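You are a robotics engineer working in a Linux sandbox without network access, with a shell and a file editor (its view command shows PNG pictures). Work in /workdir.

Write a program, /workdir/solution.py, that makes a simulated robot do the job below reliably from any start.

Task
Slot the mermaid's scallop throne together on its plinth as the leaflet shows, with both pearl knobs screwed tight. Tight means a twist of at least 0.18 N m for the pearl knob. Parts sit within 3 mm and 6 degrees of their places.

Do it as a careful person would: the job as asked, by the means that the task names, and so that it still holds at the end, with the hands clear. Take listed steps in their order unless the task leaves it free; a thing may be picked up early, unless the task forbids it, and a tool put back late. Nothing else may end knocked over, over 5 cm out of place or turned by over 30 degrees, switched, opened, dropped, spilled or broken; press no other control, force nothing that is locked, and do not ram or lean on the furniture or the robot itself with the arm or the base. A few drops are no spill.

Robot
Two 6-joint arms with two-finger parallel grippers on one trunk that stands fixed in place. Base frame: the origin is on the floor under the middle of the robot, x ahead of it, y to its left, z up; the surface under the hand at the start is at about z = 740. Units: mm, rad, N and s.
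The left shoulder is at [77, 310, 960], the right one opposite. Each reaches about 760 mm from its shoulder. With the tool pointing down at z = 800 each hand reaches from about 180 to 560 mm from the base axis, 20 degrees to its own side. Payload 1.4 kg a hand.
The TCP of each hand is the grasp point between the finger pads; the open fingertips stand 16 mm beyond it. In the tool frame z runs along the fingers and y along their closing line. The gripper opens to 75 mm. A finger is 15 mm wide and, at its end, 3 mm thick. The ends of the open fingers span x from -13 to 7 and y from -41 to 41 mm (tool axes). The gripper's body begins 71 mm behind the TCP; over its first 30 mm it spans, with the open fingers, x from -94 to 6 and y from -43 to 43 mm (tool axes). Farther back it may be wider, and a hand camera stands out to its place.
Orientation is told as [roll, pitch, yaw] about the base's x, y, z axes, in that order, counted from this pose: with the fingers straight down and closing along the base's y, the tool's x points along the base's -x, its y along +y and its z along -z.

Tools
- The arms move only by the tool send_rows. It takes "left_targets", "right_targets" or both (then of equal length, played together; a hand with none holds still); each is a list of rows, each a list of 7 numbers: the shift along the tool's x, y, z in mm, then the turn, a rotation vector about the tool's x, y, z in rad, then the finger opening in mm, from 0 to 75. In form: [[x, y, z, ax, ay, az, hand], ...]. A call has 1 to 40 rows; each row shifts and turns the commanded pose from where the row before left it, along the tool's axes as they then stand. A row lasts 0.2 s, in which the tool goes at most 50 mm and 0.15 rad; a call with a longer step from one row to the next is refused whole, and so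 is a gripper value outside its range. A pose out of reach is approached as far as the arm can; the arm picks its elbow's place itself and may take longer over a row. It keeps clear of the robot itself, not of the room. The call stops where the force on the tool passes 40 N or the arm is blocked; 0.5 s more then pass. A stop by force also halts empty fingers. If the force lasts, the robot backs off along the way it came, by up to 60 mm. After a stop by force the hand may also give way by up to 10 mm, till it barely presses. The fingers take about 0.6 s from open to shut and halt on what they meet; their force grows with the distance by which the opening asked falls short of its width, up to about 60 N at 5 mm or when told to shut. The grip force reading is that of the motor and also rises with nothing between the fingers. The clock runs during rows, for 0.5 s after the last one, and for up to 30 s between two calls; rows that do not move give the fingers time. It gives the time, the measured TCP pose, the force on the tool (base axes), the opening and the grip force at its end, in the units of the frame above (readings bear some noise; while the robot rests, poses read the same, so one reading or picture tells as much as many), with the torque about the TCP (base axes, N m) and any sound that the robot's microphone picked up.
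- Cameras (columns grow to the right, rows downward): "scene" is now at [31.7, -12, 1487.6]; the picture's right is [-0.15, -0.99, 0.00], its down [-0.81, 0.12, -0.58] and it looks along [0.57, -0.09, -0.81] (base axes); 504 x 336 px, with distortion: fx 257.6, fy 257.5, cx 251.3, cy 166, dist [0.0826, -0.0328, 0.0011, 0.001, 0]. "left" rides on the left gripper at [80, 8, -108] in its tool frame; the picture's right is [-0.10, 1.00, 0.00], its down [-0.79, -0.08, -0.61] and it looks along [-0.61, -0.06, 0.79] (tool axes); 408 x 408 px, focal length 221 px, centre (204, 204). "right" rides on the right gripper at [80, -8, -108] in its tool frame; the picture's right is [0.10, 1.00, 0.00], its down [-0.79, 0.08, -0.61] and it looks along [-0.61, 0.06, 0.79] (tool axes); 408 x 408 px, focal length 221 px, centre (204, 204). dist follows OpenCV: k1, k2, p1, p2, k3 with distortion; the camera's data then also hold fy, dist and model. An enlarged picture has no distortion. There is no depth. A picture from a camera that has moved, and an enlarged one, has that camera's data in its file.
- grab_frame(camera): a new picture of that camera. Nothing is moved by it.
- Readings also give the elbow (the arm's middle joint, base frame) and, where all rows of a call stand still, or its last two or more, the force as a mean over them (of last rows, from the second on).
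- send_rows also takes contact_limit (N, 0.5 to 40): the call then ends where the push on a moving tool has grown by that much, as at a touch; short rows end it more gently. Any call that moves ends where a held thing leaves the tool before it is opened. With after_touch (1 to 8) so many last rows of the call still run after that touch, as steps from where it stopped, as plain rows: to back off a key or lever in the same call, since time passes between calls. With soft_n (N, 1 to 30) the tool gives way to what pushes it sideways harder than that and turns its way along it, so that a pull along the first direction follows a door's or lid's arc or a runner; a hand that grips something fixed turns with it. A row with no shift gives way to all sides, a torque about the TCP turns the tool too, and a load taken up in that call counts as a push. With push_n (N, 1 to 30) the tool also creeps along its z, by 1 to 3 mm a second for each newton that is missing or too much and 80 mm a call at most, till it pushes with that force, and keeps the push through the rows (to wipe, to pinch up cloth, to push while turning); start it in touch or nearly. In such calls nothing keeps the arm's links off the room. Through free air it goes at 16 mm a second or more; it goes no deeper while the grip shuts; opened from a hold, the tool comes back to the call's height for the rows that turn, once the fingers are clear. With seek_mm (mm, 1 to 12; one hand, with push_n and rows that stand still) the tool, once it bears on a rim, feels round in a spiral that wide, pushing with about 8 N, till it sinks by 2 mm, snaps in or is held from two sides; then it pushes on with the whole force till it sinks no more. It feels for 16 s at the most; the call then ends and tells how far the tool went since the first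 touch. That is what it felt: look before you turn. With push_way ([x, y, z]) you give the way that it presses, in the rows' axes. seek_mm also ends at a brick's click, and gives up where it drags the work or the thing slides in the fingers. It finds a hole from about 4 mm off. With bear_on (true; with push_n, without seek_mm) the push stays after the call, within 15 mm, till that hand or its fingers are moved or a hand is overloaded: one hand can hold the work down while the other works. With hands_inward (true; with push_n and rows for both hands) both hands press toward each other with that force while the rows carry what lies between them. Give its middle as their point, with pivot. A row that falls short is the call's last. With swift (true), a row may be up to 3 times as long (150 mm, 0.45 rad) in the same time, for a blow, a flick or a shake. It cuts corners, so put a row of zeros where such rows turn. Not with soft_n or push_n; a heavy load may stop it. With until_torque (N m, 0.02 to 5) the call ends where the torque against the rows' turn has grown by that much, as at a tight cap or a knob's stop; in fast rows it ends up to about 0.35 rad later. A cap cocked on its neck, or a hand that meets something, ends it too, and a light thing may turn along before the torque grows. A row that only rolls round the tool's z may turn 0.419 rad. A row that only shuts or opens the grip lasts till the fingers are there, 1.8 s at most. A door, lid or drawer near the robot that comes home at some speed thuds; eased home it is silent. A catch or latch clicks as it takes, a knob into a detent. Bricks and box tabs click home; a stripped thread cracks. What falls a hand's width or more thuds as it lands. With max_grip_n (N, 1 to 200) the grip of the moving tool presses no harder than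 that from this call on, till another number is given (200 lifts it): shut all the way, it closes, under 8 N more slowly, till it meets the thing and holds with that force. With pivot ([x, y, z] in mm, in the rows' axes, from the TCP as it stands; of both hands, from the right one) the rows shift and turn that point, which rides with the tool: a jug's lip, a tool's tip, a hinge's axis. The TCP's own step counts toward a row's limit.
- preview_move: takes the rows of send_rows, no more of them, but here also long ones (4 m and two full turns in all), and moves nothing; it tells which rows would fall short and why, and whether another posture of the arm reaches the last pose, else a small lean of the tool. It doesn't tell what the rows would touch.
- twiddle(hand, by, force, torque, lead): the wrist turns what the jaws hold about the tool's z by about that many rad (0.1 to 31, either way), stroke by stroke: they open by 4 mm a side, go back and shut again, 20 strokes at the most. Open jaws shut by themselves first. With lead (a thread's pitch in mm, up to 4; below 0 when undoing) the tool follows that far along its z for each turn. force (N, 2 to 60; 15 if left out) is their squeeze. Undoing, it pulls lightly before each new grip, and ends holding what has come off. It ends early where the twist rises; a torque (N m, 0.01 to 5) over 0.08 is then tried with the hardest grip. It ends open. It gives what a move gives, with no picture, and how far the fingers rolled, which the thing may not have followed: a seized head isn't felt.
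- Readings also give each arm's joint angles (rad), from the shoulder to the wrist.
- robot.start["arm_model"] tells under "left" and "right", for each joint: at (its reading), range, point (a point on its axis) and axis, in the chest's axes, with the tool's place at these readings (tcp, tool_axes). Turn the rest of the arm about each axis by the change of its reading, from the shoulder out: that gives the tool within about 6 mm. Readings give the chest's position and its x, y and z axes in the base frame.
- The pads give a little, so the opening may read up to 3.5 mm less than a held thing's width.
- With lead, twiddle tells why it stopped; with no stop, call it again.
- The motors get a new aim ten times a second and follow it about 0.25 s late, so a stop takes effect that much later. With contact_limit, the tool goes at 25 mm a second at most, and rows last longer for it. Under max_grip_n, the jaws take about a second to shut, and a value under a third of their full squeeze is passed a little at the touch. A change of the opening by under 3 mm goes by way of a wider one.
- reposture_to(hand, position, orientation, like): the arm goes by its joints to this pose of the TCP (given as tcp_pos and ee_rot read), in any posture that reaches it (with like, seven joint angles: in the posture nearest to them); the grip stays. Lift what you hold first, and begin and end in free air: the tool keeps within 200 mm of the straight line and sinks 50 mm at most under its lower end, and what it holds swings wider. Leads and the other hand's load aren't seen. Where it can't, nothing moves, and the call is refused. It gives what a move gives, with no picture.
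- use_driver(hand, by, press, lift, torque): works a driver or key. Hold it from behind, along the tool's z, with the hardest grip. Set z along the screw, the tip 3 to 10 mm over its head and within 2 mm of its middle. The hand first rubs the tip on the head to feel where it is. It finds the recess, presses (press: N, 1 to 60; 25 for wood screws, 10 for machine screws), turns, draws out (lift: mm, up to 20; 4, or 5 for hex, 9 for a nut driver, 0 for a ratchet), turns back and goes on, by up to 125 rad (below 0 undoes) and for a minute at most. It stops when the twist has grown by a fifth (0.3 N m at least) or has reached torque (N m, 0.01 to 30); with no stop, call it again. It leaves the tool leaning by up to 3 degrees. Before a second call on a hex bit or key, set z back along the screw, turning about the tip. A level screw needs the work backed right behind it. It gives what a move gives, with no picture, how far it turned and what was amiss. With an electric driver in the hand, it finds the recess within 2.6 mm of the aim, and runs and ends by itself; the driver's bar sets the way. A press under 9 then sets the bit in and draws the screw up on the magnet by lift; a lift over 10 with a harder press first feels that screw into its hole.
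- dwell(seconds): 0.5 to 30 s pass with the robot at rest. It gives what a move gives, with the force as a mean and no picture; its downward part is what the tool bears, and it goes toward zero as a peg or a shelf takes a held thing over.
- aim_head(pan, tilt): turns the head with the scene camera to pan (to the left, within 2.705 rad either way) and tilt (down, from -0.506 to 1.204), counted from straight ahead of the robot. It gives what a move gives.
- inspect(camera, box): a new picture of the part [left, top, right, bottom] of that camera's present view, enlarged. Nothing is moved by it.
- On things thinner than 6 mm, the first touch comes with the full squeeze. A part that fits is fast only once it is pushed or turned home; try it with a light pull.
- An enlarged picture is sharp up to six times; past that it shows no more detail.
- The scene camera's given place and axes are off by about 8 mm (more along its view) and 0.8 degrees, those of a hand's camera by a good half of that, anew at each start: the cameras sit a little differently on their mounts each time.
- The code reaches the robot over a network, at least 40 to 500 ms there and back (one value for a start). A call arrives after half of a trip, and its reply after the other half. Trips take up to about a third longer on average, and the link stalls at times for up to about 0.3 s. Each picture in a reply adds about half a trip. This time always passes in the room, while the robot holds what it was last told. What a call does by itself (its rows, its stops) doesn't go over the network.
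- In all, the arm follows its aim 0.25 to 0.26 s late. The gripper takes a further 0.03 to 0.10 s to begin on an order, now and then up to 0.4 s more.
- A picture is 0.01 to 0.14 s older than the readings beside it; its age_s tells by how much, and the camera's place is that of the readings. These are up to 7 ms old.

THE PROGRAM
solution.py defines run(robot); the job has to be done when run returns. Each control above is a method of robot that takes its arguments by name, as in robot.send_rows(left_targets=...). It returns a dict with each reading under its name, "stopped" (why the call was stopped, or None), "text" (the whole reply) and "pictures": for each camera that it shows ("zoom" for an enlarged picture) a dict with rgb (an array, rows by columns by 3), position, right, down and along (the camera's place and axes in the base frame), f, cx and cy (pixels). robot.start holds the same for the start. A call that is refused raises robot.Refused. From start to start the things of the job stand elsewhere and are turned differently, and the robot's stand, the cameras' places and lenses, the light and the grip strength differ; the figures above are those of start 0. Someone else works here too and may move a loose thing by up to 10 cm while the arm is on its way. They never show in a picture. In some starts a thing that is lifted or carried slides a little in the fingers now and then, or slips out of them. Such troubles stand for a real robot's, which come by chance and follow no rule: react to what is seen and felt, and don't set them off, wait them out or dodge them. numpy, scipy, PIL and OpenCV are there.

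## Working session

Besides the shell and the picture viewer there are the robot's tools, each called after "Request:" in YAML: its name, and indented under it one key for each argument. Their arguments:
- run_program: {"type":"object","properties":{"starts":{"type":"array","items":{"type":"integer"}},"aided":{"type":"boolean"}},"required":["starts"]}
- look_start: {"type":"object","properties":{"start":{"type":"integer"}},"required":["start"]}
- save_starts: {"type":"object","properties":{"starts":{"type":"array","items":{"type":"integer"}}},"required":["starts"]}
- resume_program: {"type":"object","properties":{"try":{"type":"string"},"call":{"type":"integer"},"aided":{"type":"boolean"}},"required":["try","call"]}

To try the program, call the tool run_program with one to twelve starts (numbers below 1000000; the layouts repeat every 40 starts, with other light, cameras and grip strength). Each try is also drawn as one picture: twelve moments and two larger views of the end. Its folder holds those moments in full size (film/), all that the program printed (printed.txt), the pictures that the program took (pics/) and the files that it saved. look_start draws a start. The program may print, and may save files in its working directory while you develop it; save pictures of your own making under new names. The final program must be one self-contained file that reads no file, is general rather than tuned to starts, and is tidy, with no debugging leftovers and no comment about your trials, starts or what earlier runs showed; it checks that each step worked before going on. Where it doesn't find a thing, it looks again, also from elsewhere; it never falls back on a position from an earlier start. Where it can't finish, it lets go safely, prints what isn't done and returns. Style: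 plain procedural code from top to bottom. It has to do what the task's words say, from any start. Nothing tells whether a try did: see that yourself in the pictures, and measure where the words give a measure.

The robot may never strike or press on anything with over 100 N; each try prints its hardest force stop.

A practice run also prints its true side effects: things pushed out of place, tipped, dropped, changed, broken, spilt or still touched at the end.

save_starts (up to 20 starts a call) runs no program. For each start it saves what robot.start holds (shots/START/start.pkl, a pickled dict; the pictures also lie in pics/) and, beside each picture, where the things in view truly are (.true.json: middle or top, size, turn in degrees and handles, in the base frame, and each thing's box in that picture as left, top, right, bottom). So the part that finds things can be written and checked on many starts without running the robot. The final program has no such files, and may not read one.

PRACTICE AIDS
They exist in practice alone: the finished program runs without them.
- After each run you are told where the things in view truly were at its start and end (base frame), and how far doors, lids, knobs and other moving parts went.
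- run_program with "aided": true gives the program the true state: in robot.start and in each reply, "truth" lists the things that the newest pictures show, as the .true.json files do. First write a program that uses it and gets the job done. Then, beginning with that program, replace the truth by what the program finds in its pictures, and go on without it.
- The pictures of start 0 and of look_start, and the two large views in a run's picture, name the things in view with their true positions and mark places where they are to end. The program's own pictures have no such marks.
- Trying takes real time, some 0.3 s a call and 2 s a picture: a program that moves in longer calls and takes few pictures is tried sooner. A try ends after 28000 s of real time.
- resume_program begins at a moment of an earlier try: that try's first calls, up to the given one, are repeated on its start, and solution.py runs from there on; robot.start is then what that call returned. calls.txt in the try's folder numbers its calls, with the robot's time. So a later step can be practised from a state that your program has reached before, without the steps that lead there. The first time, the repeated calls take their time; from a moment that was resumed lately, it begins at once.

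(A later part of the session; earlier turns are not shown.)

```bash
cd /workdir && cat src/c_vision.py src/d_arm.py src/f_survey.py
```

```text
# ---------------------------------------------------------------- matching shapes to pictures
# A view is a picture with its camera's pose and lens. Blockers are the planes of solids that may hide an edge.

def make_view(rgb, pose, focal, cx, cy):
    image = cv2.GaussianBlur(rgb.astype(np.float32), (0, 0), .7)
    gain = 130 / max(40., float(np.percentile(image, 75)))
    return dict(image=image * gain, gain=gain, pose=pose, focal=focal, centre=np.array([cx, cy]) - .5)


def project(view, points):
    local = carry(inv(view['pose']), points)
    return local[:, :2] / np.maximum(local[:, 2:], 1.) * view['focal'] + view['centre'], local


def hidden(points, eye, blockers):
    """Tells for each point whether a solid lies between it and the eye."""
    blockers = [planes for planes in blockers if (planes @ np.r_[eye, 1]).max() > 0]
    if not blockers or not len(points):
        return np.zeros(len(points), bool)
    planes, starts = np.vstack(blockers), np.cumsum([0] + [len(planes) for planes in blockers[:-1]])
    height = points @ planes[:, :3].T + planes[:, 3] + .4
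    rise = (eye - points) @ planes[:, :3].T
    cross = -height / np.where(abs(rise) < 1e-9, 1e-9, rise)
    enter = np.maximum.reduceat(np.where(rise < 0, cross, 0), starts, 1)
    leave = np.minimum.reduceat(np.where(rise >= 0, cross, 1), starts, 1)
    return (enter.clip(0) < leave.clip(None, 1)).any(1)


def seen_edges(view, form, pose, blockers):
    """The edge points of a shape at a pose that the view can show."""
    eye = carry(inv(pose), view['pose'][:3, 3])
    edges = form['edges']
    sight = eye - edges[:, :3]
    first, second = (sight * edges[:, 6:9]).sum(1) > 0, (sight * edges[:, 9:12]).sum(1) > 0
    edges = edges[np.where(edges[:, 12] == OUTLINE, first ^ second, first | second)]
    edges = edges[~hidden(edges[:, :3], eye, form['planes'])]
    return edges[~hidden(carry(pose, edges[:, :3]), view['pose'][:3, 3], blockers)]


def edge_pixels(view, edges, pose):
    """Each edge point's pixel, its normal in the picture, its place before the camera, and whether it's in the frame."""
    pixels, local = project(view, carry(pose, edges[:, :3]))
    along = project(view, carry(pose, edges[:, :3] + .01 * edges[:, 3:6]))[0] - pixels
    normals = along[:, ::-1] * (1, -1) / (np.linalg.norm(along, axis=1)[:, None] + 1e-12)
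    inside = (pixels > 3).all(1) & (pixels < np.array(view['image'].shape[1::-1]) - 4).all(1) & (local[:, 2] > 20)
    return pixels, normals, local, inside


def edge_offsets(view, pixels, normals, kinds, reach):
    """How far along each normal the picture has a step of colour; infinite where it has none."""
    steps = np.arange(-reach - 1.5, reach + 1.51, .5)
    profile = 0
    for aside in (-1.5, 0, 1.5):
        at = (pixels + aside * normals[:, ::-1] * (1, -1))[:, None] + steps[:, None] * normals[:, None]
        profile = profile + cv2.remap(view['image'], at.astype(np.float32), None, cv2.INTER_LINEAR,
                                      borderMode=cv2.BORDER_REPLICATE) / 3
    change = profile[:, 2:] - profile[:, :-2]
    strength = np.where((kinds == RIM)[:, None] & (change.sum(2) > 0), 0, np.linalg.norm(change, axis=2))
    before, middle, after, steps = strength[:, :-2], strength[:, 1:-1], strength[:, 2:], steps[2:-2]
    merit = np.where((middle >= before) & (middle >= after) & (middle > 3),
                     np.sqrt(middle) * np.exp(-(steps / reach) ** 2), 0)
    best = np.arange(len(pixels)), merit.argmax(1)
    before, middle, after = before[best], middle[best], after[best]
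    offsets = steps[best[1]] + .25 * (before - after) / np.minimum(before - 2 * middle + after, -1e-6)
    return np.where(merit[best] > 0, offsets, np.inf)


def refine(views, edge_sets, pose, guess, spread, reaches=(4, 3, 2, 2, 1.5)):
    """Draws a pose onto the edges in the views, within spread (mm and degrees, own axes) of the guess.

    Returns the pose, the share of its edge points that each view bears out, and its remaining spread.
    """
    stiffness = 1 / (np.array(spread, float) * np.r_[1, 1, 1, np.radians((1, 1, 1))] + 1e-6) ** 2
    for reach in reaches:
        slopes, misses, scales, shares = [np.zeros((0, 6))], [[]], [[]], []
        for view, edges in zip(views, edge_sets):
            pixels, normals, local, inside = edge_pixels(view, edges, pose)
            if inside.sum() < 3:
                shares.append(0.)
                continue
            edges, pixels, normals, local = edges[inside], pixels[inside], normals[inside], local[inside]
            grain = max(1., view['focal'] / 600) ** .5
            miss = edge_offsets(view, pixels, normals, edges[:, 12], reach * grain)
            shares.append(np.exp(-(miss / grain) ** 2).mean())
            slope = np.c_[normals, -(normals * local[:, :2]).sum(1) / local[:, 2]] * (view['focal'] / local[:, 2:])
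            slope = slope @ view['pose'][:3, :3].T @ pose[:3, :3]
            found = np.isfinite(miss)
            slopes.append(np.c_[slope, np.cross(edges[:, :3], slope)][found])
            misses.append(miss[found])
            scales.append(np.full(found.sum(), reach * grain / 4))
        slopes, misses, scales = np.vstack(slopes), np.concatenate(misses), np.concatenate(scales)
        drift, step = to_step(inv(guess) @ pose), np.zeros(6)
        for widen in (3, 2, 1, 1):
            weights = .25 / (scales ** 2 + ((misses - slopes @ step) / widen) ** 2)
            normal = slopes.T @ (slopes * weights[:, None]) + np.diag(stiffness)
            step = np.linalg.solve(normal, slopes.T @ (weights * misses) - stiffness * drift)
        pose = pose @ from_step(step)
    return pose, np.array(shares), np.sqrt(np.diag(np.linalg.inv(normal))) * np.r_[1, 1, 1, np.degrees((1, 1, 1))]


def direction_maps(view, blur):
    """For twelve directions, how clearly each pixel lies near an edge that faces that way."""
    if blur in view:
        return view[blur]
    image = cv2.GaussianBlur(view['image'], (0, 0), .7)
    gx, gy = cv2.Sobel(image, -1, 1, 0) / 8, cv2.Sobel(image, -1, 0, 1) / 8
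    xx, xy, yy = (gx * gx).sum(2), (gx * gy).sum(2), (gy * gy).sum(2)
    size = np.sqrt(xx + yy)
    maps = np.array([((xx * np.cos(a) ** 2 + xy * np.sin(2 * a) + yy * np.sin(a) ** 2) / (size ** 2 + 1e-6)) ** 6
                     * size / (size + 4) for a in np.arange(12) * np.pi / 12], np.float32)
    view[blur] = np.array([cv2.GaussianBlur(layer, (0, 0), blur) for layer in maps - maps.mean(0)])
    return view[blur]


def sweep(view, trials, reach, stride, count):
    """Slides each trial (edge points, pose) over the picture by up to reach pixels; returns the best poses."""
    half = int(np.ceil(reach / stride))
    margin = 2 * half * stride
    maps = np.pad(direction_maps(view, max(1., .7 * stride)), ((0, 0), (margin, margin), (margin, margin)))
    windows = sliding_window_view(maps, (margin + 1, margin + 1), (1, 2))[..., ::stride, ::stride]
    peaks = []
    for edges, pose in trials:
        edges = edges[::len(edges) // 300 + 1]
        pixels, normals, local, _ = edge_pixels(view, edges, pose)
        corners = np.round(pixels).astype(int) + half * stride
        near = (corners >= 0).all(1) & (corners < windows.shape[2:0:-1]).all(1)
        if near.sum() < 5:
            continue
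        ways = np.round(np.arctan2(normals[near, 1], normals[near, 0]) * 12 / np.pi).astype(int) % 12
        votes = windows[ways, corners[near, 1], corners[near, 0]].sum(0) / len(edges)
        rows, columns = np.nonzero(votes == cv2.dilate(votes, np.ones((5, 5))))
        for k in np.argsort(-votes[rows, columns])[:count]:
            shift = np.array([columns[k] - half, rows[k] - half, 0]) * stride * np.median(local[near, 2]) / view['focal']
            peaks.append((votes[rows[k], columns[k]], frame(*view['pose'][:3, :3] @ shift) @ pose))
    best = []
    for _, pose in sorted(peaks, key=lambda peak: -peak[0]):
        if len(best) < count and all(np.any(np.array(gap(pose, other)) > (3, 3)) for other in best):
            best.append(pose)
    return best


def locate(views, form, guess, spread, blockers, reach=0., turns=(0,), depths=(0,)):
    """The pose of a shape near a guess, as refine gives it; the first view is searched reach mm round."""
    edge_sets = [seen_edges(view, form, guess, blocking) for view, blocking in zip(views, blockers)]
    starts = [guess]
    if reach and len(edge_sets[0]):
        view = views[0]
        middle = carry(guess, edge_sets[0][:, :3].mean(0))
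        sight = middle - view['pose'][:3, 3]
        distance = np.linalg.norm(sight)
        sight /= distance
        trials = [(edge_sets[0], frame(*middle) @ from_step(np.r_[sight * depth, sight * np.radians(turn)])
                   @ frame(*-middle) @ guess) for turn in turns for depth in depths]
        pixels = reach * view['focal'] / distance
        starts += sweep(view, trials, pixels, int(pixels // 25) + 1, 4)
    fits = [refine(views, edge_sets, start, guess, spread) for start in starts]
    return max(fits, key=lambda fit: fit[1] @ [len(edges) for edges in edge_sets])



def support(view, edges, poses):
    """How well the view bears out the edge points at each of many poses that differ little."""
    _, normals, _, inside = edge_pixels(view, edges, poses[len(poses) // 2])
    ways = np.round(np.arctan2(normals[inside, 1], normals[inside, 0]) * 12 / np.pi).astype(int) % 12
    local = (inv(view['pose']) @ poses)[:, :3] @ np.c_[edges[inside, :3], np.ones(inside.sum())].T
    x, y = np.round(local[:, :2] / local[:, 2:] * view['focal'] + view['centre'][:, None]).astype(int).transpose(1, 0, 2)
    maps = direction_maps(view, 1.5)
    return maps[ways, y.clip(0, maps.shape[1] - 1), x.clip(0, maps.shape[2] - 1)].sum(1)

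# ---------------------------------------------------------------- the arms' joints

SIDES = dict(left=-1, right=1)
LOWEST = np.array([-2.583, -1.536, .035, -1.536, .035, -2.059])
HIGHEST = np.array([3.019, 2.059, 3.054, 1.536, 3.107, 2.059])
STIFFNESS = np.array([80, 80, 80, 10, 10, 10])
UPPER_ARM, FOREARM = 264., np.hypot(245, 60)
FLANGE = frame(166.3, 0, -44, pitch=90)
DOWN = frame(pitch=180)


def shoulder(hand):
    return np.array([60., -300 * SIDES[hand], 960])


def links(hand, joints):
    """The poses of the six links and of the tool."""
    side, (a, b, c, d, e, f) = SIDES[hand], np.degrees(joints)
    poses = [frame(*shoulder(hand), yaw=side * a)]
    for step in (frame(20, pitch=b), frame(z=UPPER_ARM, pitch=c - 90), frame(245, 0, 60, pitch=d),
                 frame(74, yaw=side * (90 - e)), frame(roll=side * f), FLANGE):
        poses.append(poses[-1] @ step)
    return poses


def solve(hand, poses):
    """The joint angles for one or many poses of the tool, and how many mm the arm could still stretch."""
    side, wrist = SIDES[hand], poses @ inv(FLANGE)
    x, y, z = np.moveaxis(wrist[..., :3, 3] - shoulder(hand), -1, 0)
    pan = np.arctan2(y, x)
    ahead = np.cos(pan)[..., None] * wrist[..., 0, :3] + np.sin(pan)[..., None] * wrist[..., 1, :3]
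    aside = np.cos(pan)[..., None] * wrist[..., 1, :3] - np.sin(pan)[..., None] * wrist[..., 0, :3]
    pitch = np.arctan2(-wrist[..., 2, 0], ahead[..., 0])
    up = np.sin(pitch)[..., None] * ahead + np.cos(pitch)[..., None] * wrist[..., 2, :3]
    out, rise = np.hypot(x, y) - 20 - 74 * np.cos(pitch), z + 74 * np.sin(pitch)
    span = np.hypot(out, rise)
    bend = np.arccos(np.clip((span ** 2 - UPPER_ARM ** 2 - FOREARM ** 2) / (2 * UPPER_ARM * FOREARM), -1, 1))
    lift = np.arctan2(out, rise) - np.arctan2(FOREARM * np.sin(bend), UPPER_ARM + FOREARM * np.cos(bend))
    elbow = bend + np.arctan2(60, 245)
    joints = np.stack([side * pan, lift, elbow, pitch - lift - elbow + np.pi / 2,
                       np.pi / 2 - side * np.arcsin(aside[..., 0].clip(-1, 1)),
                       side * np.arctan2(up[..., 1], up[..., 2])], -1)
    return joints, UPPER_ARM + FOREARM - span


def leeway(hand, poses):
    """How far the poses are from the end of the arm's reach, in mm; a degree at a joint's limit counts 2 mm."""
    joints, slack = solve(hand, poses)
    return np.minimum(slack, 2 * np.degrees(np.minimum(joints - LOWEST, HIGHEST - joints).min(-1)))


def jacobian(hand, joints):
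    poses, side = links(hand, joints), SIDES[hand]
    axes = [pose[:3, k] * sign for pose, k, sign in zip(poses, (2, 1, 1, 1, 2, 0), (side, 1, 1, 1, -side, side))]
    return np.array([np.r_[np.cross(axis, poses[-1][:3, 3] - pose[:3, 3]), axis] for axis, pose in zip(axes, poses)]).T


def pointing(place, yaw=0., pitch=0.):
    """The tool's pose with the fingers down, raised forward by pitch and then turned by yaw."""
    return frame(*place, pitch=-pitch, yaw=yaw) @ DOWN


def nudged(pose, step):
    """A pose shifted, and turned about its own origin, in the base's axes."""
    return frame(*(pose[:3, 3] + step[:3])) @ from_step(np.r_[0, 0, 0, step[3:]]) @ frame(*-pose[:3, 3]) @ pose


def between(a, b):
    """The step that nudges pose a into pose b."""
    return np.r_[b[:3, 3] - a[:3, 3], to_step(b @ inv(a))[3:]]


# ---------------------------------------------------------------- finding the things with the head camera

BOARDS = ('plinth', 'seat', 'plate rack', 'rib rack')
MAP_FAR, MAP_LEFT, MAP_SCALE, MAP_SIZE = 780., 520., 1.5, (820, 440)
ON_TABLE = (30, 30, .001, .001, .001, 10)
NEAR_TABLE = (30, 30, 8, .8, .8, 10)
FREE = (30, 30, 30, 5, 5, 8)


def camera_pose(picture):
    pose = frame(*picture['position'])
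    pose[:3, :3] = Rotation.from_matrix(np.c_[picture['right'], picture['down'], picture['along']]).as_matrix()
    return pose


def enlarged(camera, pose, lens, points, least):
    """A view by a camera at this pose of the part of its picture that holds the points."""
    size = np.array(lens['rgb'].shape[1::-1])
    pixels = project(dict(pose=pose, focal=lens['f'], centre=np.array([lens['cx'], lens['cy']])), points)[0].clip(0, size)
    half = size / 2 * np.clip((np.ptp(pixels, axis=0) / size).max(), least, .95)
    middle = ((pixels.min(0) + pixels.max(0)) / 2).clip(half, size - half)
    box = [int(round(value)) for value in (*(middle - half), *(middle + half))]
    picture = ROBOT['controls'].inspect(camera=camera, box=box)['pictures']['zoom']
    return make_view(picture['rgb'], pose, picture['f'], picture['cx'], picture['cy'])


def head_view(points):
    return enlarged('scene', ROBOT['head'], ROBOT['lens'], points, 1 / 6)


def surround(name, margin):
    """The corners of a box round a thing and all that rests on it."""
    points = np.vstack(whole(name)['solids'])
    return carry(place(name), block(*np.c_[points.min(0) - margin, points.max(0) + margin].ravel()))


def table_map():
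    """A view of the table from straight above the head, pieced together from enlarged pictures."""
    eye = ROBOT['head'][:3, 3]
    pose, focal = frame(*eye, roll=180, yaw=-90), (eye[2] - TABLE) / MAP_SCALE
    centre = np.array([MAP_LEFT - eye[1], MAP_FAR - eye[0]]) / MAP_SCALE
    image = np.zeros((*MAP_SIZE[::-1], 3), np.float32)
    for y in (-440, 280, -80):
        view = head_view(layers(oblong(430, y, 540, 420), TABLE))
        into, out_of = ([[f, 0, c[0]], [0, f, c[1]], [0, 0, 1]] for f, c in ((focal, centre), (view['focal'], view['centre'])))
        warp = into @ pose[:3, :3].T @ view['pose'][:3, :3] @ np.linalg.inv(out_of)
        cv2.warpPerspective(view['image'] / view['gain'], warp, MAP_SIZE, image, cv2.INTER_LINEAR, cv2.BORDER_TRANSPARENT)
    return dict(image=image * (130 / float(np.percentile(image, 75))), pose=pose, focal=focal, centre=centre)


def map_point(chart, pixel, height):
    """The point at this height over the table that a pixel of the map shows."""
    ray = chart['pose'][:3, :3] @ np.r_[(np.array(pixel) - chart['centre']) / chart['focal'], 1]
    return chart['pose'][:3, 3] + ray * (TABLE + height - chart['pose'][2, 3]) / ray[2]


def covered(chart, names, margin=0):
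    """The map's pixels that these things and the grippers hide."""
    mask = np.zeros(chart['image'].shape[:2], np.uint8)
    for form, pose in [(form_of(name), place(name)) for name in names] + [arm_parts(hand)[0] for hand in ARMS]:
        for solid in form['solids']:
            pixels, local = project(chart, carry(pose, solid))
            if local[:, 2].min() > 20:
                cv2.fillConvexPoly(mask, cv2.convexHull(pixels.round().astype(np.int32)), 1)
    return cv2.dilate(mask, np.ones((2 * margin + 1,) * 2)) > 0


def on_boards():
    return [member for name in BOARDS if THINGS[name]['on'] is None for member in family(name)]


def flat(pose):
    return frame(*pose[:2, 3], TABLE, yaw=heading(pose))


def bare_table(chart):
    """The map's pixels that show bare table: the smooth stretch of one tint next to the boards."""
    image = cv2.GaussianBlur(chart['image'], (0, 0), 1) + 5
    boards = covered(chart, on_boards(), 2)
    beside = (cv2.dilate(boards.astype(np.uint8), np.ones((41, 41))) > 0) & ~boards
    tint, light = image / image.mean(2, keepdims=True), np.log(image.mean(2))
    slope = np.hypot(cv2.Sobel(light, -1, 1, 0), cv2.Sobel(light, -1, 0, 1)) / 8
    plain = (abs(tint - np.median(tint[beside], 0)).max(2) < .06) & (slope < .025) & ~boards
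    plain = cv2.morphologyEx((plain & (light > np.median(light[beside]) - .6)).astype(np.uint8), cv2.MORPH_OPEN, np.ones((5, 5)))
    count, labels = cv2.connectedComponents(plain, connectivity=4)
    return np.isin(labels, 1 + np.nonzero(np.bincount(labels[beside], minlength=count)[1:] > 300)[0])


def board_on_map(chart, name):
    """The best match of a board's outline and holes anywhere on the map."""
    base, form = form_of(name), whole(name)
    turns = (0,) if name == 'seat' else (0, 180)
    trials = []
    for y in (-420, -80, 260):
        for yaw in range(0, 360 // len(turns), 5):
            pose = frame(430, y, TABLE, yaw=yaw)
            edges = seen_edges(chart, base, pose, [])
            trials.append((edges[edges[:, 2] < 25], pose))
    fits = [locate([chart], form, flat(pose) @ frame(yaw=turn), NEAR_TABLE, [[]])
            for pose in sweep(chart, trials, 180, 3, 8) for turn in turns]
    fits = sorted(fits, key=lambda fit: -fit[1][0])[:4]
    fits = [locate([chart], form, flat(pose), NEAR_TABLE, [[]], 18, (-4, -2, 0, 2, 4))
            for pose, _, _ in fits]
    return max(fits, key=lambda fit: fit[1][0])


def cushion_on_map(chart):
    """The largest patch of deep red, if it's about the cushion's size."""
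    red, green, blue = np.moveaxis(cv2.GaussianBlur(chart['image'], (0, 0), 1) + 3, 2, 0)
    mask = (red > 2.1 * green) & (blue > .85 * green) & (blue < .75 * red) & ~covered(chart, family('rib rack')[1:])
    patches = cv2.findContours(cv2.morphologyEx(mask.astype(np.uint8), cv2.MORPH_OPEN, np.ones((5, 5))),
                               cv2.RETR_EXTERNAL, cv2.CHAIN_APPROX_NONE)[0]
    patch = max(patches, key=cv2.contourArea, default=None)
    if patch is None or not 2800 < cv2.contourArea(patch) * MAP_SCALE ** 2 < 7000:
        return None
    moments = cv2.moments(patch)
    middle = map_point(chart, (moments['m10'] / moments['m00'], moments['m01'] / moments['m00']), 9)
    yaw = -90 - np.degrees(np.arctan2(2 * moments['mu11'], moments['mu20'] - moments['mu02'])) / 2
    return frame(*middle[:2], TABLE, yaw=yaw)


def knobs_on_map(chart):
    """Pale domes of a knob's size that stand on the table and fall off to all sides, the clearest first."""
    image = cv2.GaussianBlur(chart['image'], (0, 0), 1) + 5
    light, tint = np.log(image.mean(2)), image / image.mean(2, keepdims=True)
    bare, boards = bare_table(chart), covered(chart, on_boards())
    coloured = abs(tint - np.median(tint[bare], 0)).max(2) > .12
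    glow = cv2.GaussianBlur(light, (0, 0), 5) - cv2.GaussianBlur(light, (0, 0), 9)
    found = []
    for row, column in zip(*np.nonzero((glow == cv2.dilate(glow, np.ones((15, 15)))) & (glow > .005) & ~boards)):
        rings = np.array([ring(row, column, radius) for radius in (4, 7, 10, 12, 14, 22)]).round().astype(int)
        rings = tuple(rings.clip(0, np.array(bare.shape) - 1).transpose(2, 0, 1))
        fall = light[rings][0] - light[rings][2:5].min(0)
        beside = light[rings][5][bare[rings][5]]
        if (len(beside) > 3 and (bare | boards)[rings][5].mean() > .45 and (coloured & ~boards)[rings][:4].mean() < .08
                and light[rings][0].mean() > np.median(beside) - .06):
            found.append((np.percentile(fall, 15), frame(*map_point(chart, (column, row), 16)[:2], TABLE)))
    return [pose for fall, pose in sorted(found, key=lambda knob: -knob[0]) if fall > .05]


def note_clutter(chart):
    """Notes the table's outline, the wall at its right, and whatever else stands on it to keep clear of."""
    known = covered(chart, THINGS, 8)
    free = cv2.morphologyEx((bare_table(chart) | known).astype(np.uint8), cv2.MORPH_CLOSE, np.ones((9, 9)))
    hull = cv2.convexHull(cv2.findNonZero(bare_table(chart).astype(np.uint8)))
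    table = ConvexHull([map_point(chart, pixel, 0)[:2] for pixel in hull[:, 0]])
    lengths = np.linalg.norm(np.diff(table.points[table.simplices], axis=1)[:, 0], axis=1)
    x, y, offset = table.equations[(lengths * (table.equations[:, 1] < -.8)).argmax()]
    ROBOT['table'], SHAPES['wall'] = table.equations, wire([block(12, 200, -100, 900, 0, 700)], 100.)
    THINGS['wall'] = dict(kind='wall', on=None, pose=frame(z=TABLE, yaw=np.degrees(np.arctan2(y, x))) @ frame(-offset))
    inside = cv2.erode(cv2.fillConvexPoly(np.zeros_like(free), hull, 1), np.ones((13, 13)))
    rest = cv2.morphologyEx(inside & (1 - free), cv2.MORPH_OPEN, np.ones((11, 11)))
    for number, patch in enumerate(cv2.findContours(rest, cv2.RETR_EXTERNAL, cv2.CHAIN_APPROX_SIMPLE)[0]):
        outline = [map_point(chart, pixel, 0)[:2] for pixel in cv2.approxPolyDP(cv2.convexHull(patch), 3, True)[:, 0]]
        if len(outline) > 2:
            tall = np.ptp(outline, axis=0)[1] > 250
            SHAPES[f'clutter {number}'] = wire([layers(outline, 0, 260 if tall else 35)], 15.)
            THINGS[f'clutter {number}'] = dict(kind=f'clutter {number}', on=None, pose=frame(z=TABLE))


def level_head():
    """Corrects the head camera's height and tilt, so that the boards that it has found lie flat on the table."""
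    rows, misses = [], []
    for pose in map(place, BOARDS):
        rows += [np.r_[1, pose[0, 3] - 430, pose[1, 3]] / 1.5, (0, 125, 0), (0, 0, 125)]
        misses += [(pose[2, 3] - TABLE) / 1.5, -125 * pose[0, 2], -125 * pose[1, 2]]
    rise, slope_x, slope_y = np.linalg.lstsq(np.array(rows), misses, rcond=None)[0]
    correction = frame(430, 0, TABLE) @ from_step(np.r_[0, 0, -rise, -slope_y, slope_x, 0]) @ frame(-430, 0, -TABLE)
    ROBOT['head'] = correction @ ROBOT['head']
    for name in BOARDS:
        put(name, flat(correction @ place(name)), None)
    return correction
```

```bash
cd /workdir && cat dbg.py main1.py build.py ov.py dev.py; cat runs/016_start1/printed.txt | cut -c1-170 | sed -n 1,110p
```

```text
# ---- development only
import pickle as _pk, time as _tm, functools as _ft
from PIL import Image as _Im
np.set_printoptions(precision=1,suppress=True,linewidth=200)
_N=[0];_T0=_tm.time();_VIEWS=[];_CALLS=[0];_TRUTH={}
def deg6(M):
    s=to_step(M);s[3:]=np.degrees(s[3:]);return s
def _now(): return f"[{ROBOT['reply']['time_s']:.0f}s #{_CALLS[0]}]"
def _draw(view,items,text):
    k=816/view['image'].shape[1] if view['image'].shape[1]<816 else 1
    im=cv2.resize((view['image']*1.3).clip(0,255).astype(np.uint8),None,fx=k,fy=k,interpolation=cv2.INTER_CUBIC)
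    for j,name in enumerate(items):
        edges=seen_edges(view,whole(name) if j or name in BOARDS else form_of(name),place(name),blockers(family(name)))
        if len(edges):
            u,_,_,ok=edge_pixels(view,edges,place(name))
            for x,y in ((u[ok]+.5)*k).astype(int): im[y,x]=im[y,x-1]=im[y-1,x]=((255,0,0),(0,255,0))[j%2]
    cv2.putText(im,text,(3,18),0,.6,(255,255,0),2)
    return im
def _save(views,items,text):
    _N[0]+=1
    for i,v in enumerate(views): _Im.fromarray(_draw(v,items,f'{_N[0]} {text}')).save(f'o{_N[0]:03d}_{i}.jpg',quality=85)
    return f'o{_N[0]}'
_LAST=[None]
_locate=locate
def locate(*a,**k):
    _LAST[0]=r=_locate(*a,**k);return r
def _fit(): return f'share {np.round(_LAST[0][1]*100).astype(int)} sd {_LAST[0][2]}' if _LAST[0] else '-'
class _Counted:
    def __init__(s,r): s.r=r;s.start=r.start;s.Refused=r.Refused
    def __getattr__(s,n):
        def f(**k):
            r=getattr(s.r,n)(**k);_CALLS[0]+=1
            for t in r.get('truth',[]) if k.get('camera')=='scene' else []: _TRUTH.setdefault('new',[]).append(t)
            e=[l for l in r['text'].split('\n') if not l.startswith(('left_','right_','chest','head','time_s')) and 'joints allow' not in l] if n not in('inspect','grab_frame') else []
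            if e or r.get('stopped'): print('   >>',_CALLS[0],n,r.get('stopped'),str(e)[:500])
            return r
        return f
_set_up=set_up
def set_up(robot): _set_up(_Counted(robot))
def _wrap(name,after):
    f=globals()[name]
    def g(*a,**k):
        _LAST[0]=None
        try: r=f(*a,**k)
        except Trouble as e:
            print('  FAIL',name,e,_fit());raise
        after(r,*a,**k);return r
    globals()[name]=g
def _before(name,say):
    f=globals()[name]
    def g(*a,**k):
        say(*a,**k);return f(*a,**k)
    globals()[name]=g
_head_view=head_view
def head_view(p):
    _TRUTH['new']=[];_VIEWS[:]=[_head_view(p)];return _VIEWS[0]
_wrap('spot',lambda r,n,p:print('    spot',n,_fit()[:11],place(n)[:2,3],round(heading(place(n)),1)))
def _sight(r,h,names,p):
    e=arm_error(h,read_pose(h));print('    sight',h,r[1],_fit(),'err',e[:3],np.degrees(e[3:]),'' if r[1] else _save([r[0]],names[:1],'sight'))
_wrap('sight',_sight)
_rem=remeasure
def remeasure(n,views,*a,**k):
    old=place(n);r=_rem(n,views,*a,**k);print('    remeasure',n,r,_fit()[:14],deg6(inv(old)@place(n)),_save(views,[n]+[THINGS[n]['on']]*bool(THINGS[n]['on']),n));return r
_ih=in_hand
def in_hand(h,n,views):
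    old=THINGS[n]['pose'];r=_ih(h,n,views);print('    in_hand',n,np.round(r*100),deg6(THINGS[n]['pose']@inv(old)),_save(views,[n,'plinth'],n));return r
_GOAL=[None]
_before('gauge',lambda h,n,g:_GOAL.__setitem__(0,g))
_wrap('gauge',lambda r,h,n,g:print('   gauged',_now(),*miss_of(n,g)))
def _bring(r,h,n,pose,stride=6,force=(0,0,0),point=(0,0,0),sag=None):
    home=place('plinth')@_GOAL[0] if _GOAL[0] is not None else pose
    d=deg6(inv(home)@place(n));want=carry(inv(home)@pose,point);got=carry(inv(home)@place(n),point)
    print('     bring',_CALLS[0],'F',np.array(force)@home[:3,:3],'want',want,'miss',got-want,'ang',d[3:],'lag',lag(h)[:3])
_wrap('bring',_bring)
_wrap('wiggle',lambda r,h,n,*a:print('     wiggled',*miss_of(n,_GOAL[0])))
_wrap('approach',lambda r,h,n,g:print('   at grip',_now(),deg6(inv(place(n)@g)@tool_pose(h))))
def _take(h,n,g):
    _GOAL[0]=None;print('TAKE',_now(),n,h,'tilt',round(float(tilt_of(g))),'reach',reach(h,[place(n)@g]))
_before('take',_take)
_wrap('take',lambda r,h,n,g:print('   taken',_now(),'width',width(h)))
_wrap('travel',lambda r,h,p:print('    travel',_now(),h,deg6(inv(p)@tool_pose(h))))
_before('drag',lambda n,g,o,hd:print('DRAG',_now(),n,o[1],round(float(tilt_of(o[2]))),'by',deg6(inv(place(n))@g)))
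_wrap('drag',lambda r,n,g,o,hd:print('   dragged',_now(),deg6(inv(g)@place(n)),_save(_VIEWS,[n],n)))
_wrap('check_place',lambda r,h,n,g:print('PLACED',_now(),n,*miss_of(n,g),truth_of(n)))
def truth_of(n):
    T=_TRUTH.get('new',[]);P=[t for t in T if 'plinth' in t['name']];key=n.split()[0]
    if not P: return ''
    P=frame(*P[0]['centre'][:2],740,yaw=P[0]['yaw'])
    return [(carry(inv(P),t['centre']),round(wrap(t['yaw']-heading(P))),t['tilt']) for t in T if key in t['name'] and abs(carry(inv(P),t['centre'])[:2]).max()<110]
def dump(tag):
    _pk.dump((THINGS,ARMS,{k:v for k,v in ROBOT.items() if k not in('controls','reply')},{k:v for k,v in SHAPES.items() if 'clutter' in k or k=='wall'},_CALLS[0]),open(f'state_{tag}.pkl','wb'))
    print('== state',tag,_now(),'real',round(_tm.time()-_T0))
def undump(robot,path):
    a,b,c,d,_CALLS[0]=_pk.load(open(path,'rb'));THINGS.update(a);ARMS.update(b);ROBOT.update(c,controls=_Counted(robot),reply=robot.start);SHAPES.update(d)
    if 'left_tcp_pos' not in robot.start: act('dwell',seconds=.5)
def run(robot):
    try:
        set_up(robot);dump('setup')
        ROBOT['rack home']=place('rib rack')
        sc,P,R=plan_places();print('plan',sc,P[:2,3],heading(P),R[:2,3],heading(R))
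        for n in (*KNOBS,'cushion'): stow(n,P,R)
        draw_to('rib rack',R,'yellow 2',(9,5))
        draw_to('plinth',P,'plinth',(9,5))
        stow('cushion',place('plinth'),place('rib rack'))
        dump('drawn')
        for n in list(PLACES)[:5]:
            fit(n);dump(n.replace(' ',''))
    except Trouble as e:
        print('TROUBLE',e);dump('trouble')
"""build.py main.py : src/[a-y]*.py + main -> solution.py"""
import glob,sys
src=''.join(open(f).read() for f in sorted(glob.glob('/workdir/src/[a-y]_*.py')))
for f in sys.argv[1:]: src+='\n\n'+open(f).read()
open('/workdir/solution.py','w').write(src)
import sys,glob
from dev import *
r=glob.glob(f'/workdir/runs/{int(sys.argv[1]):03d}_*{sys.argv[2]}')[0] if sys.argv[2]!='-' else glob.glob(f'/workdir/runs/{int(sys.argv[1]):03d}_*')[0]
fs=[f for a in sys.argv[3:] for f in sorted(glob.glob(f'{r}/o{int(a):03d}_*.jpg'))]
show([np.array(Image.open(f)) for f in fs],cols=2 if len(fs)<=4 else 3)
"""dev helper: load src pieces into one namespace"""
import glob,pickle,os
os.environ.setdefault('OMP_NUM_THREADS','1')
_src=''.join(open(f).read() for f in sorted(glob.glob('/workdir/src/[a-y]_*.py')))
exec(compile(_src,'/workdir/_all.py','exec'),globals())
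open('/workdir/_all.py','w').write(_src)
from PIL import Image
np.set_printoptions(precision=2,suppress=True,linewidth=200)
def show(ims,out='/workdir/v/a.png',cols=None,width=1600):
    cols=cols or int(np.ceil(np.sqrt(len(ims)*1.4)));cols=min(cols,len(ims))
    h=max(i.shape[0] for i in ims);w=max(i.shape[1] for i in ims);M=np.zeros((h*((len(ims)-1)//cols+1),w*cols,3),np.uint8)
    for k,i in enumerate(ims): M[k//cols*h:,k%cols*w:][:i.shape[0],:i.shape[1]]=i
    if M.shape[1]>width: M=cv2.resize(M,None,fx=width/M.shape[1],fy=width/M.shape[1],interpolation=cv2.INTER_AREA)
    Image.fromarray(M).save(out)
def draw(view,items,k=1.5,text=''):
    im=cv2.resize((view['image']*1.3).clip(0,255).astype(np.uint8),None,fx=k,fy=k,interpolation=cv2.INTER_CUBIC)
    for j,(edges,pose) in enumerate(items):
        if len(edges)==0: continue
        u,_,_,ok=edge_pixels(view,edges,pose)
        for x,y in ((u[ok]+.5)*k).astype(int): im[y,x]=im[y,x-1]=[(255,0,0),(0,255,0),(0,255,255),(255,255,0)][j%4]
    cv2.putText(im,text,(3,14),0,.5,(255,255,0))
    return im
def pose_of(p):
    M=frame(*p['position']);M[:3,:3]=Rotation.from_matrix(np.c_[p['right'],p['down'],p['along']]).as_matrix();return M
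def view_of(p): return make_view(p['rgb'],pose_of(p),p['f'],p['cx'],p['cy'])
def deg6(M):
    s=to_step(M);s[3:]=np.degrees(s[3:]);return s
    travel [2s #1] left [0.8 0.7 1.6 0.  0.4 0. ]
    travel [6s #2] right [-1.7  0.5  0.1 -0.2  0.3 -0.2]
    travel [20s #8] right [-1.8  1.1 -2.2 -0.1 -0.4  0.1]
    sight right True share [86] sd [0.1 0.1 0.3 0.1 0.1 0.1] err [  7.3 -15.7  -3.4] [-1.7  2.1  2.6] 
    travel [24s #10] right [-0.8 -0.7  0.7  0.1  0.1 -0.2]
    travel [27s #11] left [-0.5 -0.  -1.3  0.2 -0.1 -0.1]
    sight left True share [88] sd [0.1 0.1 0.1 0.1 0.1 0. ] err [ 4.9 -9.6  0.8] [ 2.8 -1.4 -1.3] 
    travel [31s #13] left [-0.5  0.8 -0.9 -0.2  0.1 -0.2]
== state setup [31s #13] real 51
plan 11.520244378436079 [362. -24.] -70.0 [441.6 209.7] -98.68804598911836
TAKE [31s #13] knob 1 right tilt 0 reach [62.]
    travel [47s #14] right [-0.2  0.1 -3.2  0.4 -0.2  0.3]
    sight right True share [86] sd [0.1 0.1 0.4 0.1 0.1 0. ] err [ 11.1 -19.6  -5.5] [-2.6  1.5  2.6] 
    remeasure knob 1 True share [55] sd  [ 0.1 -2.5 -0.   0.   0.   0. ] o1
   at grip [51s #20] [ 0.  -0.  -0.7  0.1  0.1 -0.1]
   taken [54s #22] width 25.5
    travel [58s #23] right [-2.7 -1.1 -1.1  0.1 -0.  -0.3]
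    sight right True share [76] sd [0.2 0.1 0.4 0.3 0.1 0. ] err [  9.7 -14.9  -2.4] [-1.2  1.8  2.6] 
     bring 25 F [0. 0. 0.] want [0. 0. 0.] miss [ 0.8 -2.7 -0.4] ang [-0.1  0.2 -0.4] lag [ 0.3 -0.1 -0.7]
     bring 26 F [ 0.   0.  -2.5] want [0. 0. 0.] miss [-2.1 -1.5 -0.3] ang [ 0.   0.5 -0.2] lag [-1.1  0.9 -2.7]
     bring 27 F [0. 0. 0.] want [0. 0. 0.] miss [ 0.4 -0.1  0.4] ang [-0.2 -0.2  0. ] lag [-0.   0.1 -1.1]
TAKE [66s #29] knob 2 right tilt 0 reach [85.4]
    travel [74s #30] right [-2.1  1.1 -2.8 -0.5 -0.  -0.1]
    sight right True share [88] sd [0.1 0.2 0.1 0.1 0.  0. ] err [  8.3 -21.5  -4.1] [-2.3  1.8  2.7] 
    remeasure knob 2 True share [57] sd  [ 3.7 -4.6 -0.   0.  -0.   0. ] o2
   at grip [78s #36] [-0.1  0.9 -0.5 -0.2 -0.1  0.1]
   taken [82s #38] width 25.7
    travel [87s #39] right [-2.9  0.6 -2.3 -0.1 -0.2  0. ]
    sight right True share [75] sd [0.1 0.6 0.6 0.1 0.1 0.1] err [ 6.6 -3.9  0.7] [1.6 2.2 2.7] 
     bring 41 F [0. 0. 0.] want [0. 0. 0.] miss [-2.3  0.9 -0.7] ang [0.1 0.3 0.2] lag [-0.4  0.4 -1.7]
     bring 42 F [ 0.   0.  -2.5] want [0. 0. 0.] miss [-0.4 -0.1  0.9] ang [-0.2 -0.   0.2] lag [-2.3 -0.2 -4.2]
     bring 43 F [0. 0. 0.] want [0. 0. 0.] miss [-0.1 -0.   0.3] ang [0.2 0.1 0.1] lag [-0.3  0.5 -2. ]
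DRAG [94s #45] rib rack left 0 by [ 11.3 -74.1   0.    0.    0.    0. ]
    travel [98s #46] right [ 0.4 -0.   2.   0.2  0.3  0.4]
    travel [104s #47] left [-0.2 -2.3 -1.1 -0.1 -0.2 -0.4]
    spot rib rack share [94]  [517.1 210. ] -98.7
    sight left True share [88] sd [0.1 0.1 0.1 0.1 0.1 0. ] err [  7.5 -12.2   1.1] [ 2.  -1.9 -2.3] 
    remeasure yellow 2 True share [84 92]  [ 0.4  0.1  0.   0.  -0.3 -0.1] o3
   at grip [110s #53] [ 0.7  0.8 -0.2 -0.1  0.1  0.2]
   dragged [121s #61] [ 2.2  9.   0.   0.   0.  -1.6] o4
DRAG [121s #61] rib rack left 0 by [-1.9 -9.   0.   0.   0.   1.6]
    travel [123s #62] left [-1.4  0.8 -0.9 -0.6  0.1 -0.1]
    spot rib rack share [78]  [450.2 206.2] -100.2
    sight left True share [66] sd [0.1 0.1 0.2 0.1 0.1 0.1] err [  6.9 -13.7   0.5] [ 1.9 -2.4 -2.7] 
    remeasure yellow 2 True share [77 85]  [ 0.1 -0.8  0.2  3.3  0.  -0.1] o5
   at grip [129s #67] [ 0.3 -1.   0.7  0.3  0.2 -0. ]
   dragged [138s #75] [ 2.1  7.9  0.   0.   0.  -1.5] o6
DRAG [138s #75] plinth right 0 by [ -60.9 -139.1    0.     0.     0.    34.1]
    travel [145s #76] left [-0.6 -0.2  2.1  0.1  0.3  0.3]
    travel [150s #77] right [-0.3  1.4 -3.3 -0.4  0.3  0.1]
    spot plinth share [96]  [ 482.2 -117. ] -104.2
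    sight right True share [86] sd [0.1 0.1 0.2 0.1 0.1 0. ] err [  5.4 -17.3  -4.5] [-1.5  2.3  2.6] 
   at grip [154s #82] [ 0.7 -0.2 -1.9 -0.1 -0.  -0.1]
   dragged [167s #90] [ 3.1  1.1  0.   0.   0.  -0.9] o7
TAKE [167s #90] cushion left tilt 35 reach [103.]
    travel [174s #91] right [ 0.6  0.9  0.7  0.2 -0.1  0.1]
    travel [180s #92] left [-1.8  0.7 -4.1  0.3 -0.2  0.1]
    sight left False share [99] sd [1.8 4.  6.6 2.6 1.8 0.7] err [  4.  -12.3   1.8] [ 2.2 -1.9 -0.6] o8
    remeasure cushion True share [50] sd  [-1.8 -2.4 -0.   0.  -0.  -1.5] o9
   at grip [184s #96] [-0.5 -0.9 -0.2 -0.2 -0.3 -0.1]
   taken [187s #98] width 52.5
    travel [190s #99] left [-1.   1.3  1.3 -0.2  0.2 -0.1]
    sight left True share [85] sd [0.2 0.2 0.2 0.1 0.  0. ] err [  9.  -11.8  -0.2] [ 2.3 -3.1 -0.4] 
     bring 101 F [0. 0. 0.] want [0. 0. 0.] miss [-1.5  1.7  2.4] ang [ 0.1 -0.4  0.1] lag [-1.9 -2.2 -1.7]
     bring 102 F [ 0.   0.  -2.5] want [0. 0. 0.] miss [-5.2 -0.6  0.3] ang [ 0.3  1.  -0. ] lag [ -8.1   7.  -19.3]
     bring 103 F [0. 0. 0.] want [0. 0. 0.] miss [ 2.2 -1.6  1.3] ang [ 0.1 -0.4  0.1] lag [-2.4  0.4 -2.8]
== state drawn [199s #105] real 256
TAKE [199s #105] panel 1 right tilt 0 reach [81.8]
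    travel [206s #106] left [ 0.5 -1.4 -0.7 -0.1  0.   0. ]
    travel [212s #107] right [ 1.1 -0.6 -3.2 -0.4 -0.2  0.1]
    spot plate rack share [93]  [ 432.3 -414.3] -88.3
    sight right True share [82] sd [0.1 0.1 0.1 0.1 0.1 0. ] err [ 6.3 -4.4 -0.9] [2.1 2.  2.5] 
    remeasure panel 1 True share [85 92]  [ 0.   0.2  0.1  0.1 -0.1  0.2] o10
   at grip [219s #115] [ 0.9  0.1  2.8  0.1  0.1 -0. ]
   taken [222s #117] width 5.3
    travel [230s #118] right [-0.5  0.7 -1.7  0.1 -0.2  0.3]
    spot plinth share [93]  [364.2 -26.5] -70.9
    sight right True share [94] sd [0.  0.1 0.1 0.1 0.1 0.1] err [ 10.2 -21.1  -5. ] [-2.6  1.3  2.4] 
    in_hand panel 1 [71. 93.] [-0.7  0.  -0.5  0.1 -0.  -0.3] o11
   gauged [230s #120] [ 5.8  2.5 45.2] [ 7.5 -3.2 -0.1]
     bring 121 F [0. 0. 0.] want [ 4.   3.  30.8] miss [2.5 0.1 1.3] ang [ 7.8 -3.2  0.2] lag [-2.2 -1.7 -3.2]
     bring 122 F [0. 0. 0.] want [ 4.   3.  21.8] miss [-2.5  0.9 -0.8] ang [ 8.  -2.9  0.5] lag [ 0.3 -1.7 -2.4]
    spot plinth share [93]  [364.3 -26.6] -70.9
    sight right True share [93] sd [0.1 0.1 0.1 0.1 0.1 0.1] err [ 10.6 -22.   -4.9] [-2.5  1.2  2.5] 
    in_hand panel 1 [75. 93.] [-0.  -0.1  0.1 -0.   0.1  0. ] o12
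   gauged [233s #124] [ 1.8  3.2 20.8] [ 8.1 -2.9  0.6]
     bring 125 F [0. 0. 0.] want [ 4.   3.  17.8] miss [ 0.2 -1.3 -1.7] ang [ 8.1 -3.   0.3] lag [-0.4 -0.5 -0.7]
     bring 126 F [0. 0. 0.] want [ 4.   3.  16.3] miss [-0.3 -0.7 -0.6] ang [ 8.1 -2.9  0.2] lag [-0.6  0.3 -0.1]
     bring 127 F [ 0.  0. -2.] want [-40.9  -0.   10. ] miss [-0.4 -0.  -1.2] ang [ 7.9 -3.1  0.4] lag [ 0.3 -1.3 -4.3]
     bring 128 F [ 0.  -2.5 -2. ] want [-40.9  -3.4   9. ] miss [ 0.  -4.1 -1.5] ang [ 6.8 -3.   0.3] lag [  1.2 -15.5  -7.7]
     bring 129 F [-3.  -1.2 -2. ] want [-45.4  -3.4   6. ] miss [-2.1 -2.  -2.2] ang [ 7.7 -2.4 -0. ] lag [-22.9 -19.2  -7.3]
     bring 130 F [-1. -1. -3.] want [-45.4  -3.4   3. ] miss [-2.2 -2.2 -2.9] ang [-0.1  0.4  0.5] lag [-4.7 -8.2 -6.2]
     wiggled [ 0.3 -1.4 -0.5] [ 0.1  0.1 -0.4]
    spot plinth share [92]  [364.3 -26.6] -70.9
    sight right True share [83] sd [0.1 0.1 0.2 0.1 0.1 0.1] err [ 10.  -21.4  -3.8] [-2.7  1.5  2.7] 
    in_hand panel 1 [67.  0.] [ 0.  -0.2  0.  -0.1  0.   0.2] o13
   gauged [248s #133] [-0.1 -0.2 -0.3] [ 0.1  0.2 -0.4]
     bring 134 F [0. 0. 0.] want [-0.1 -0.2 -0.3] miss [-1.4  0.6  0.2] ang [-0.1  0.3 -0.3] lag [ 0.9 -0.1 -0.3]
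    spot plinth share [90]  [364.2 -26.6] -70.9
    sight right True share [77] sd [0.  0.1 0.1 0.1 0.1 0.1] err [ 10.7 -20.4  -3.7] [-2.5  1.5  2.7] 
    remeasure panel 1 True share [80 78]  [ 0.7  0.4 -0.7  0.3 -0.3 -0.2] o14
PLACED [254s #138] panel 1 [ 0.7  0.4 -0.7] [ 0.3 -0.3 -0.2] [(array([-44.6,  -0.5,  45. ]), 90, 0)]
== state panel1 [254s #138] real 330
TAKE [254s #138] panel 2 right tilt 0 reach [69.4]
    travel [261s #139] right [ 3.2 -0.7 -2.1 -0.  -0.3 -0.2]
    spot plate rack share [94]  [ 432.3 -414.3] -88.3
    sight right True share [85] sd [0.  0.1 0.1 0.1 0.1 0. ] err [ 6.1 -2.9 -1.3] [2.  2.2 2.8] 
    remeasure panel 2 True share [85 90]  [ 0.1  0.  -0.1 -0.  -0.1  0.2] o15
   at grip [265s #144] [-0.6  0.4 -0.  -0.2  0.   0. ]
   taken [268s #146] width 5.1
```

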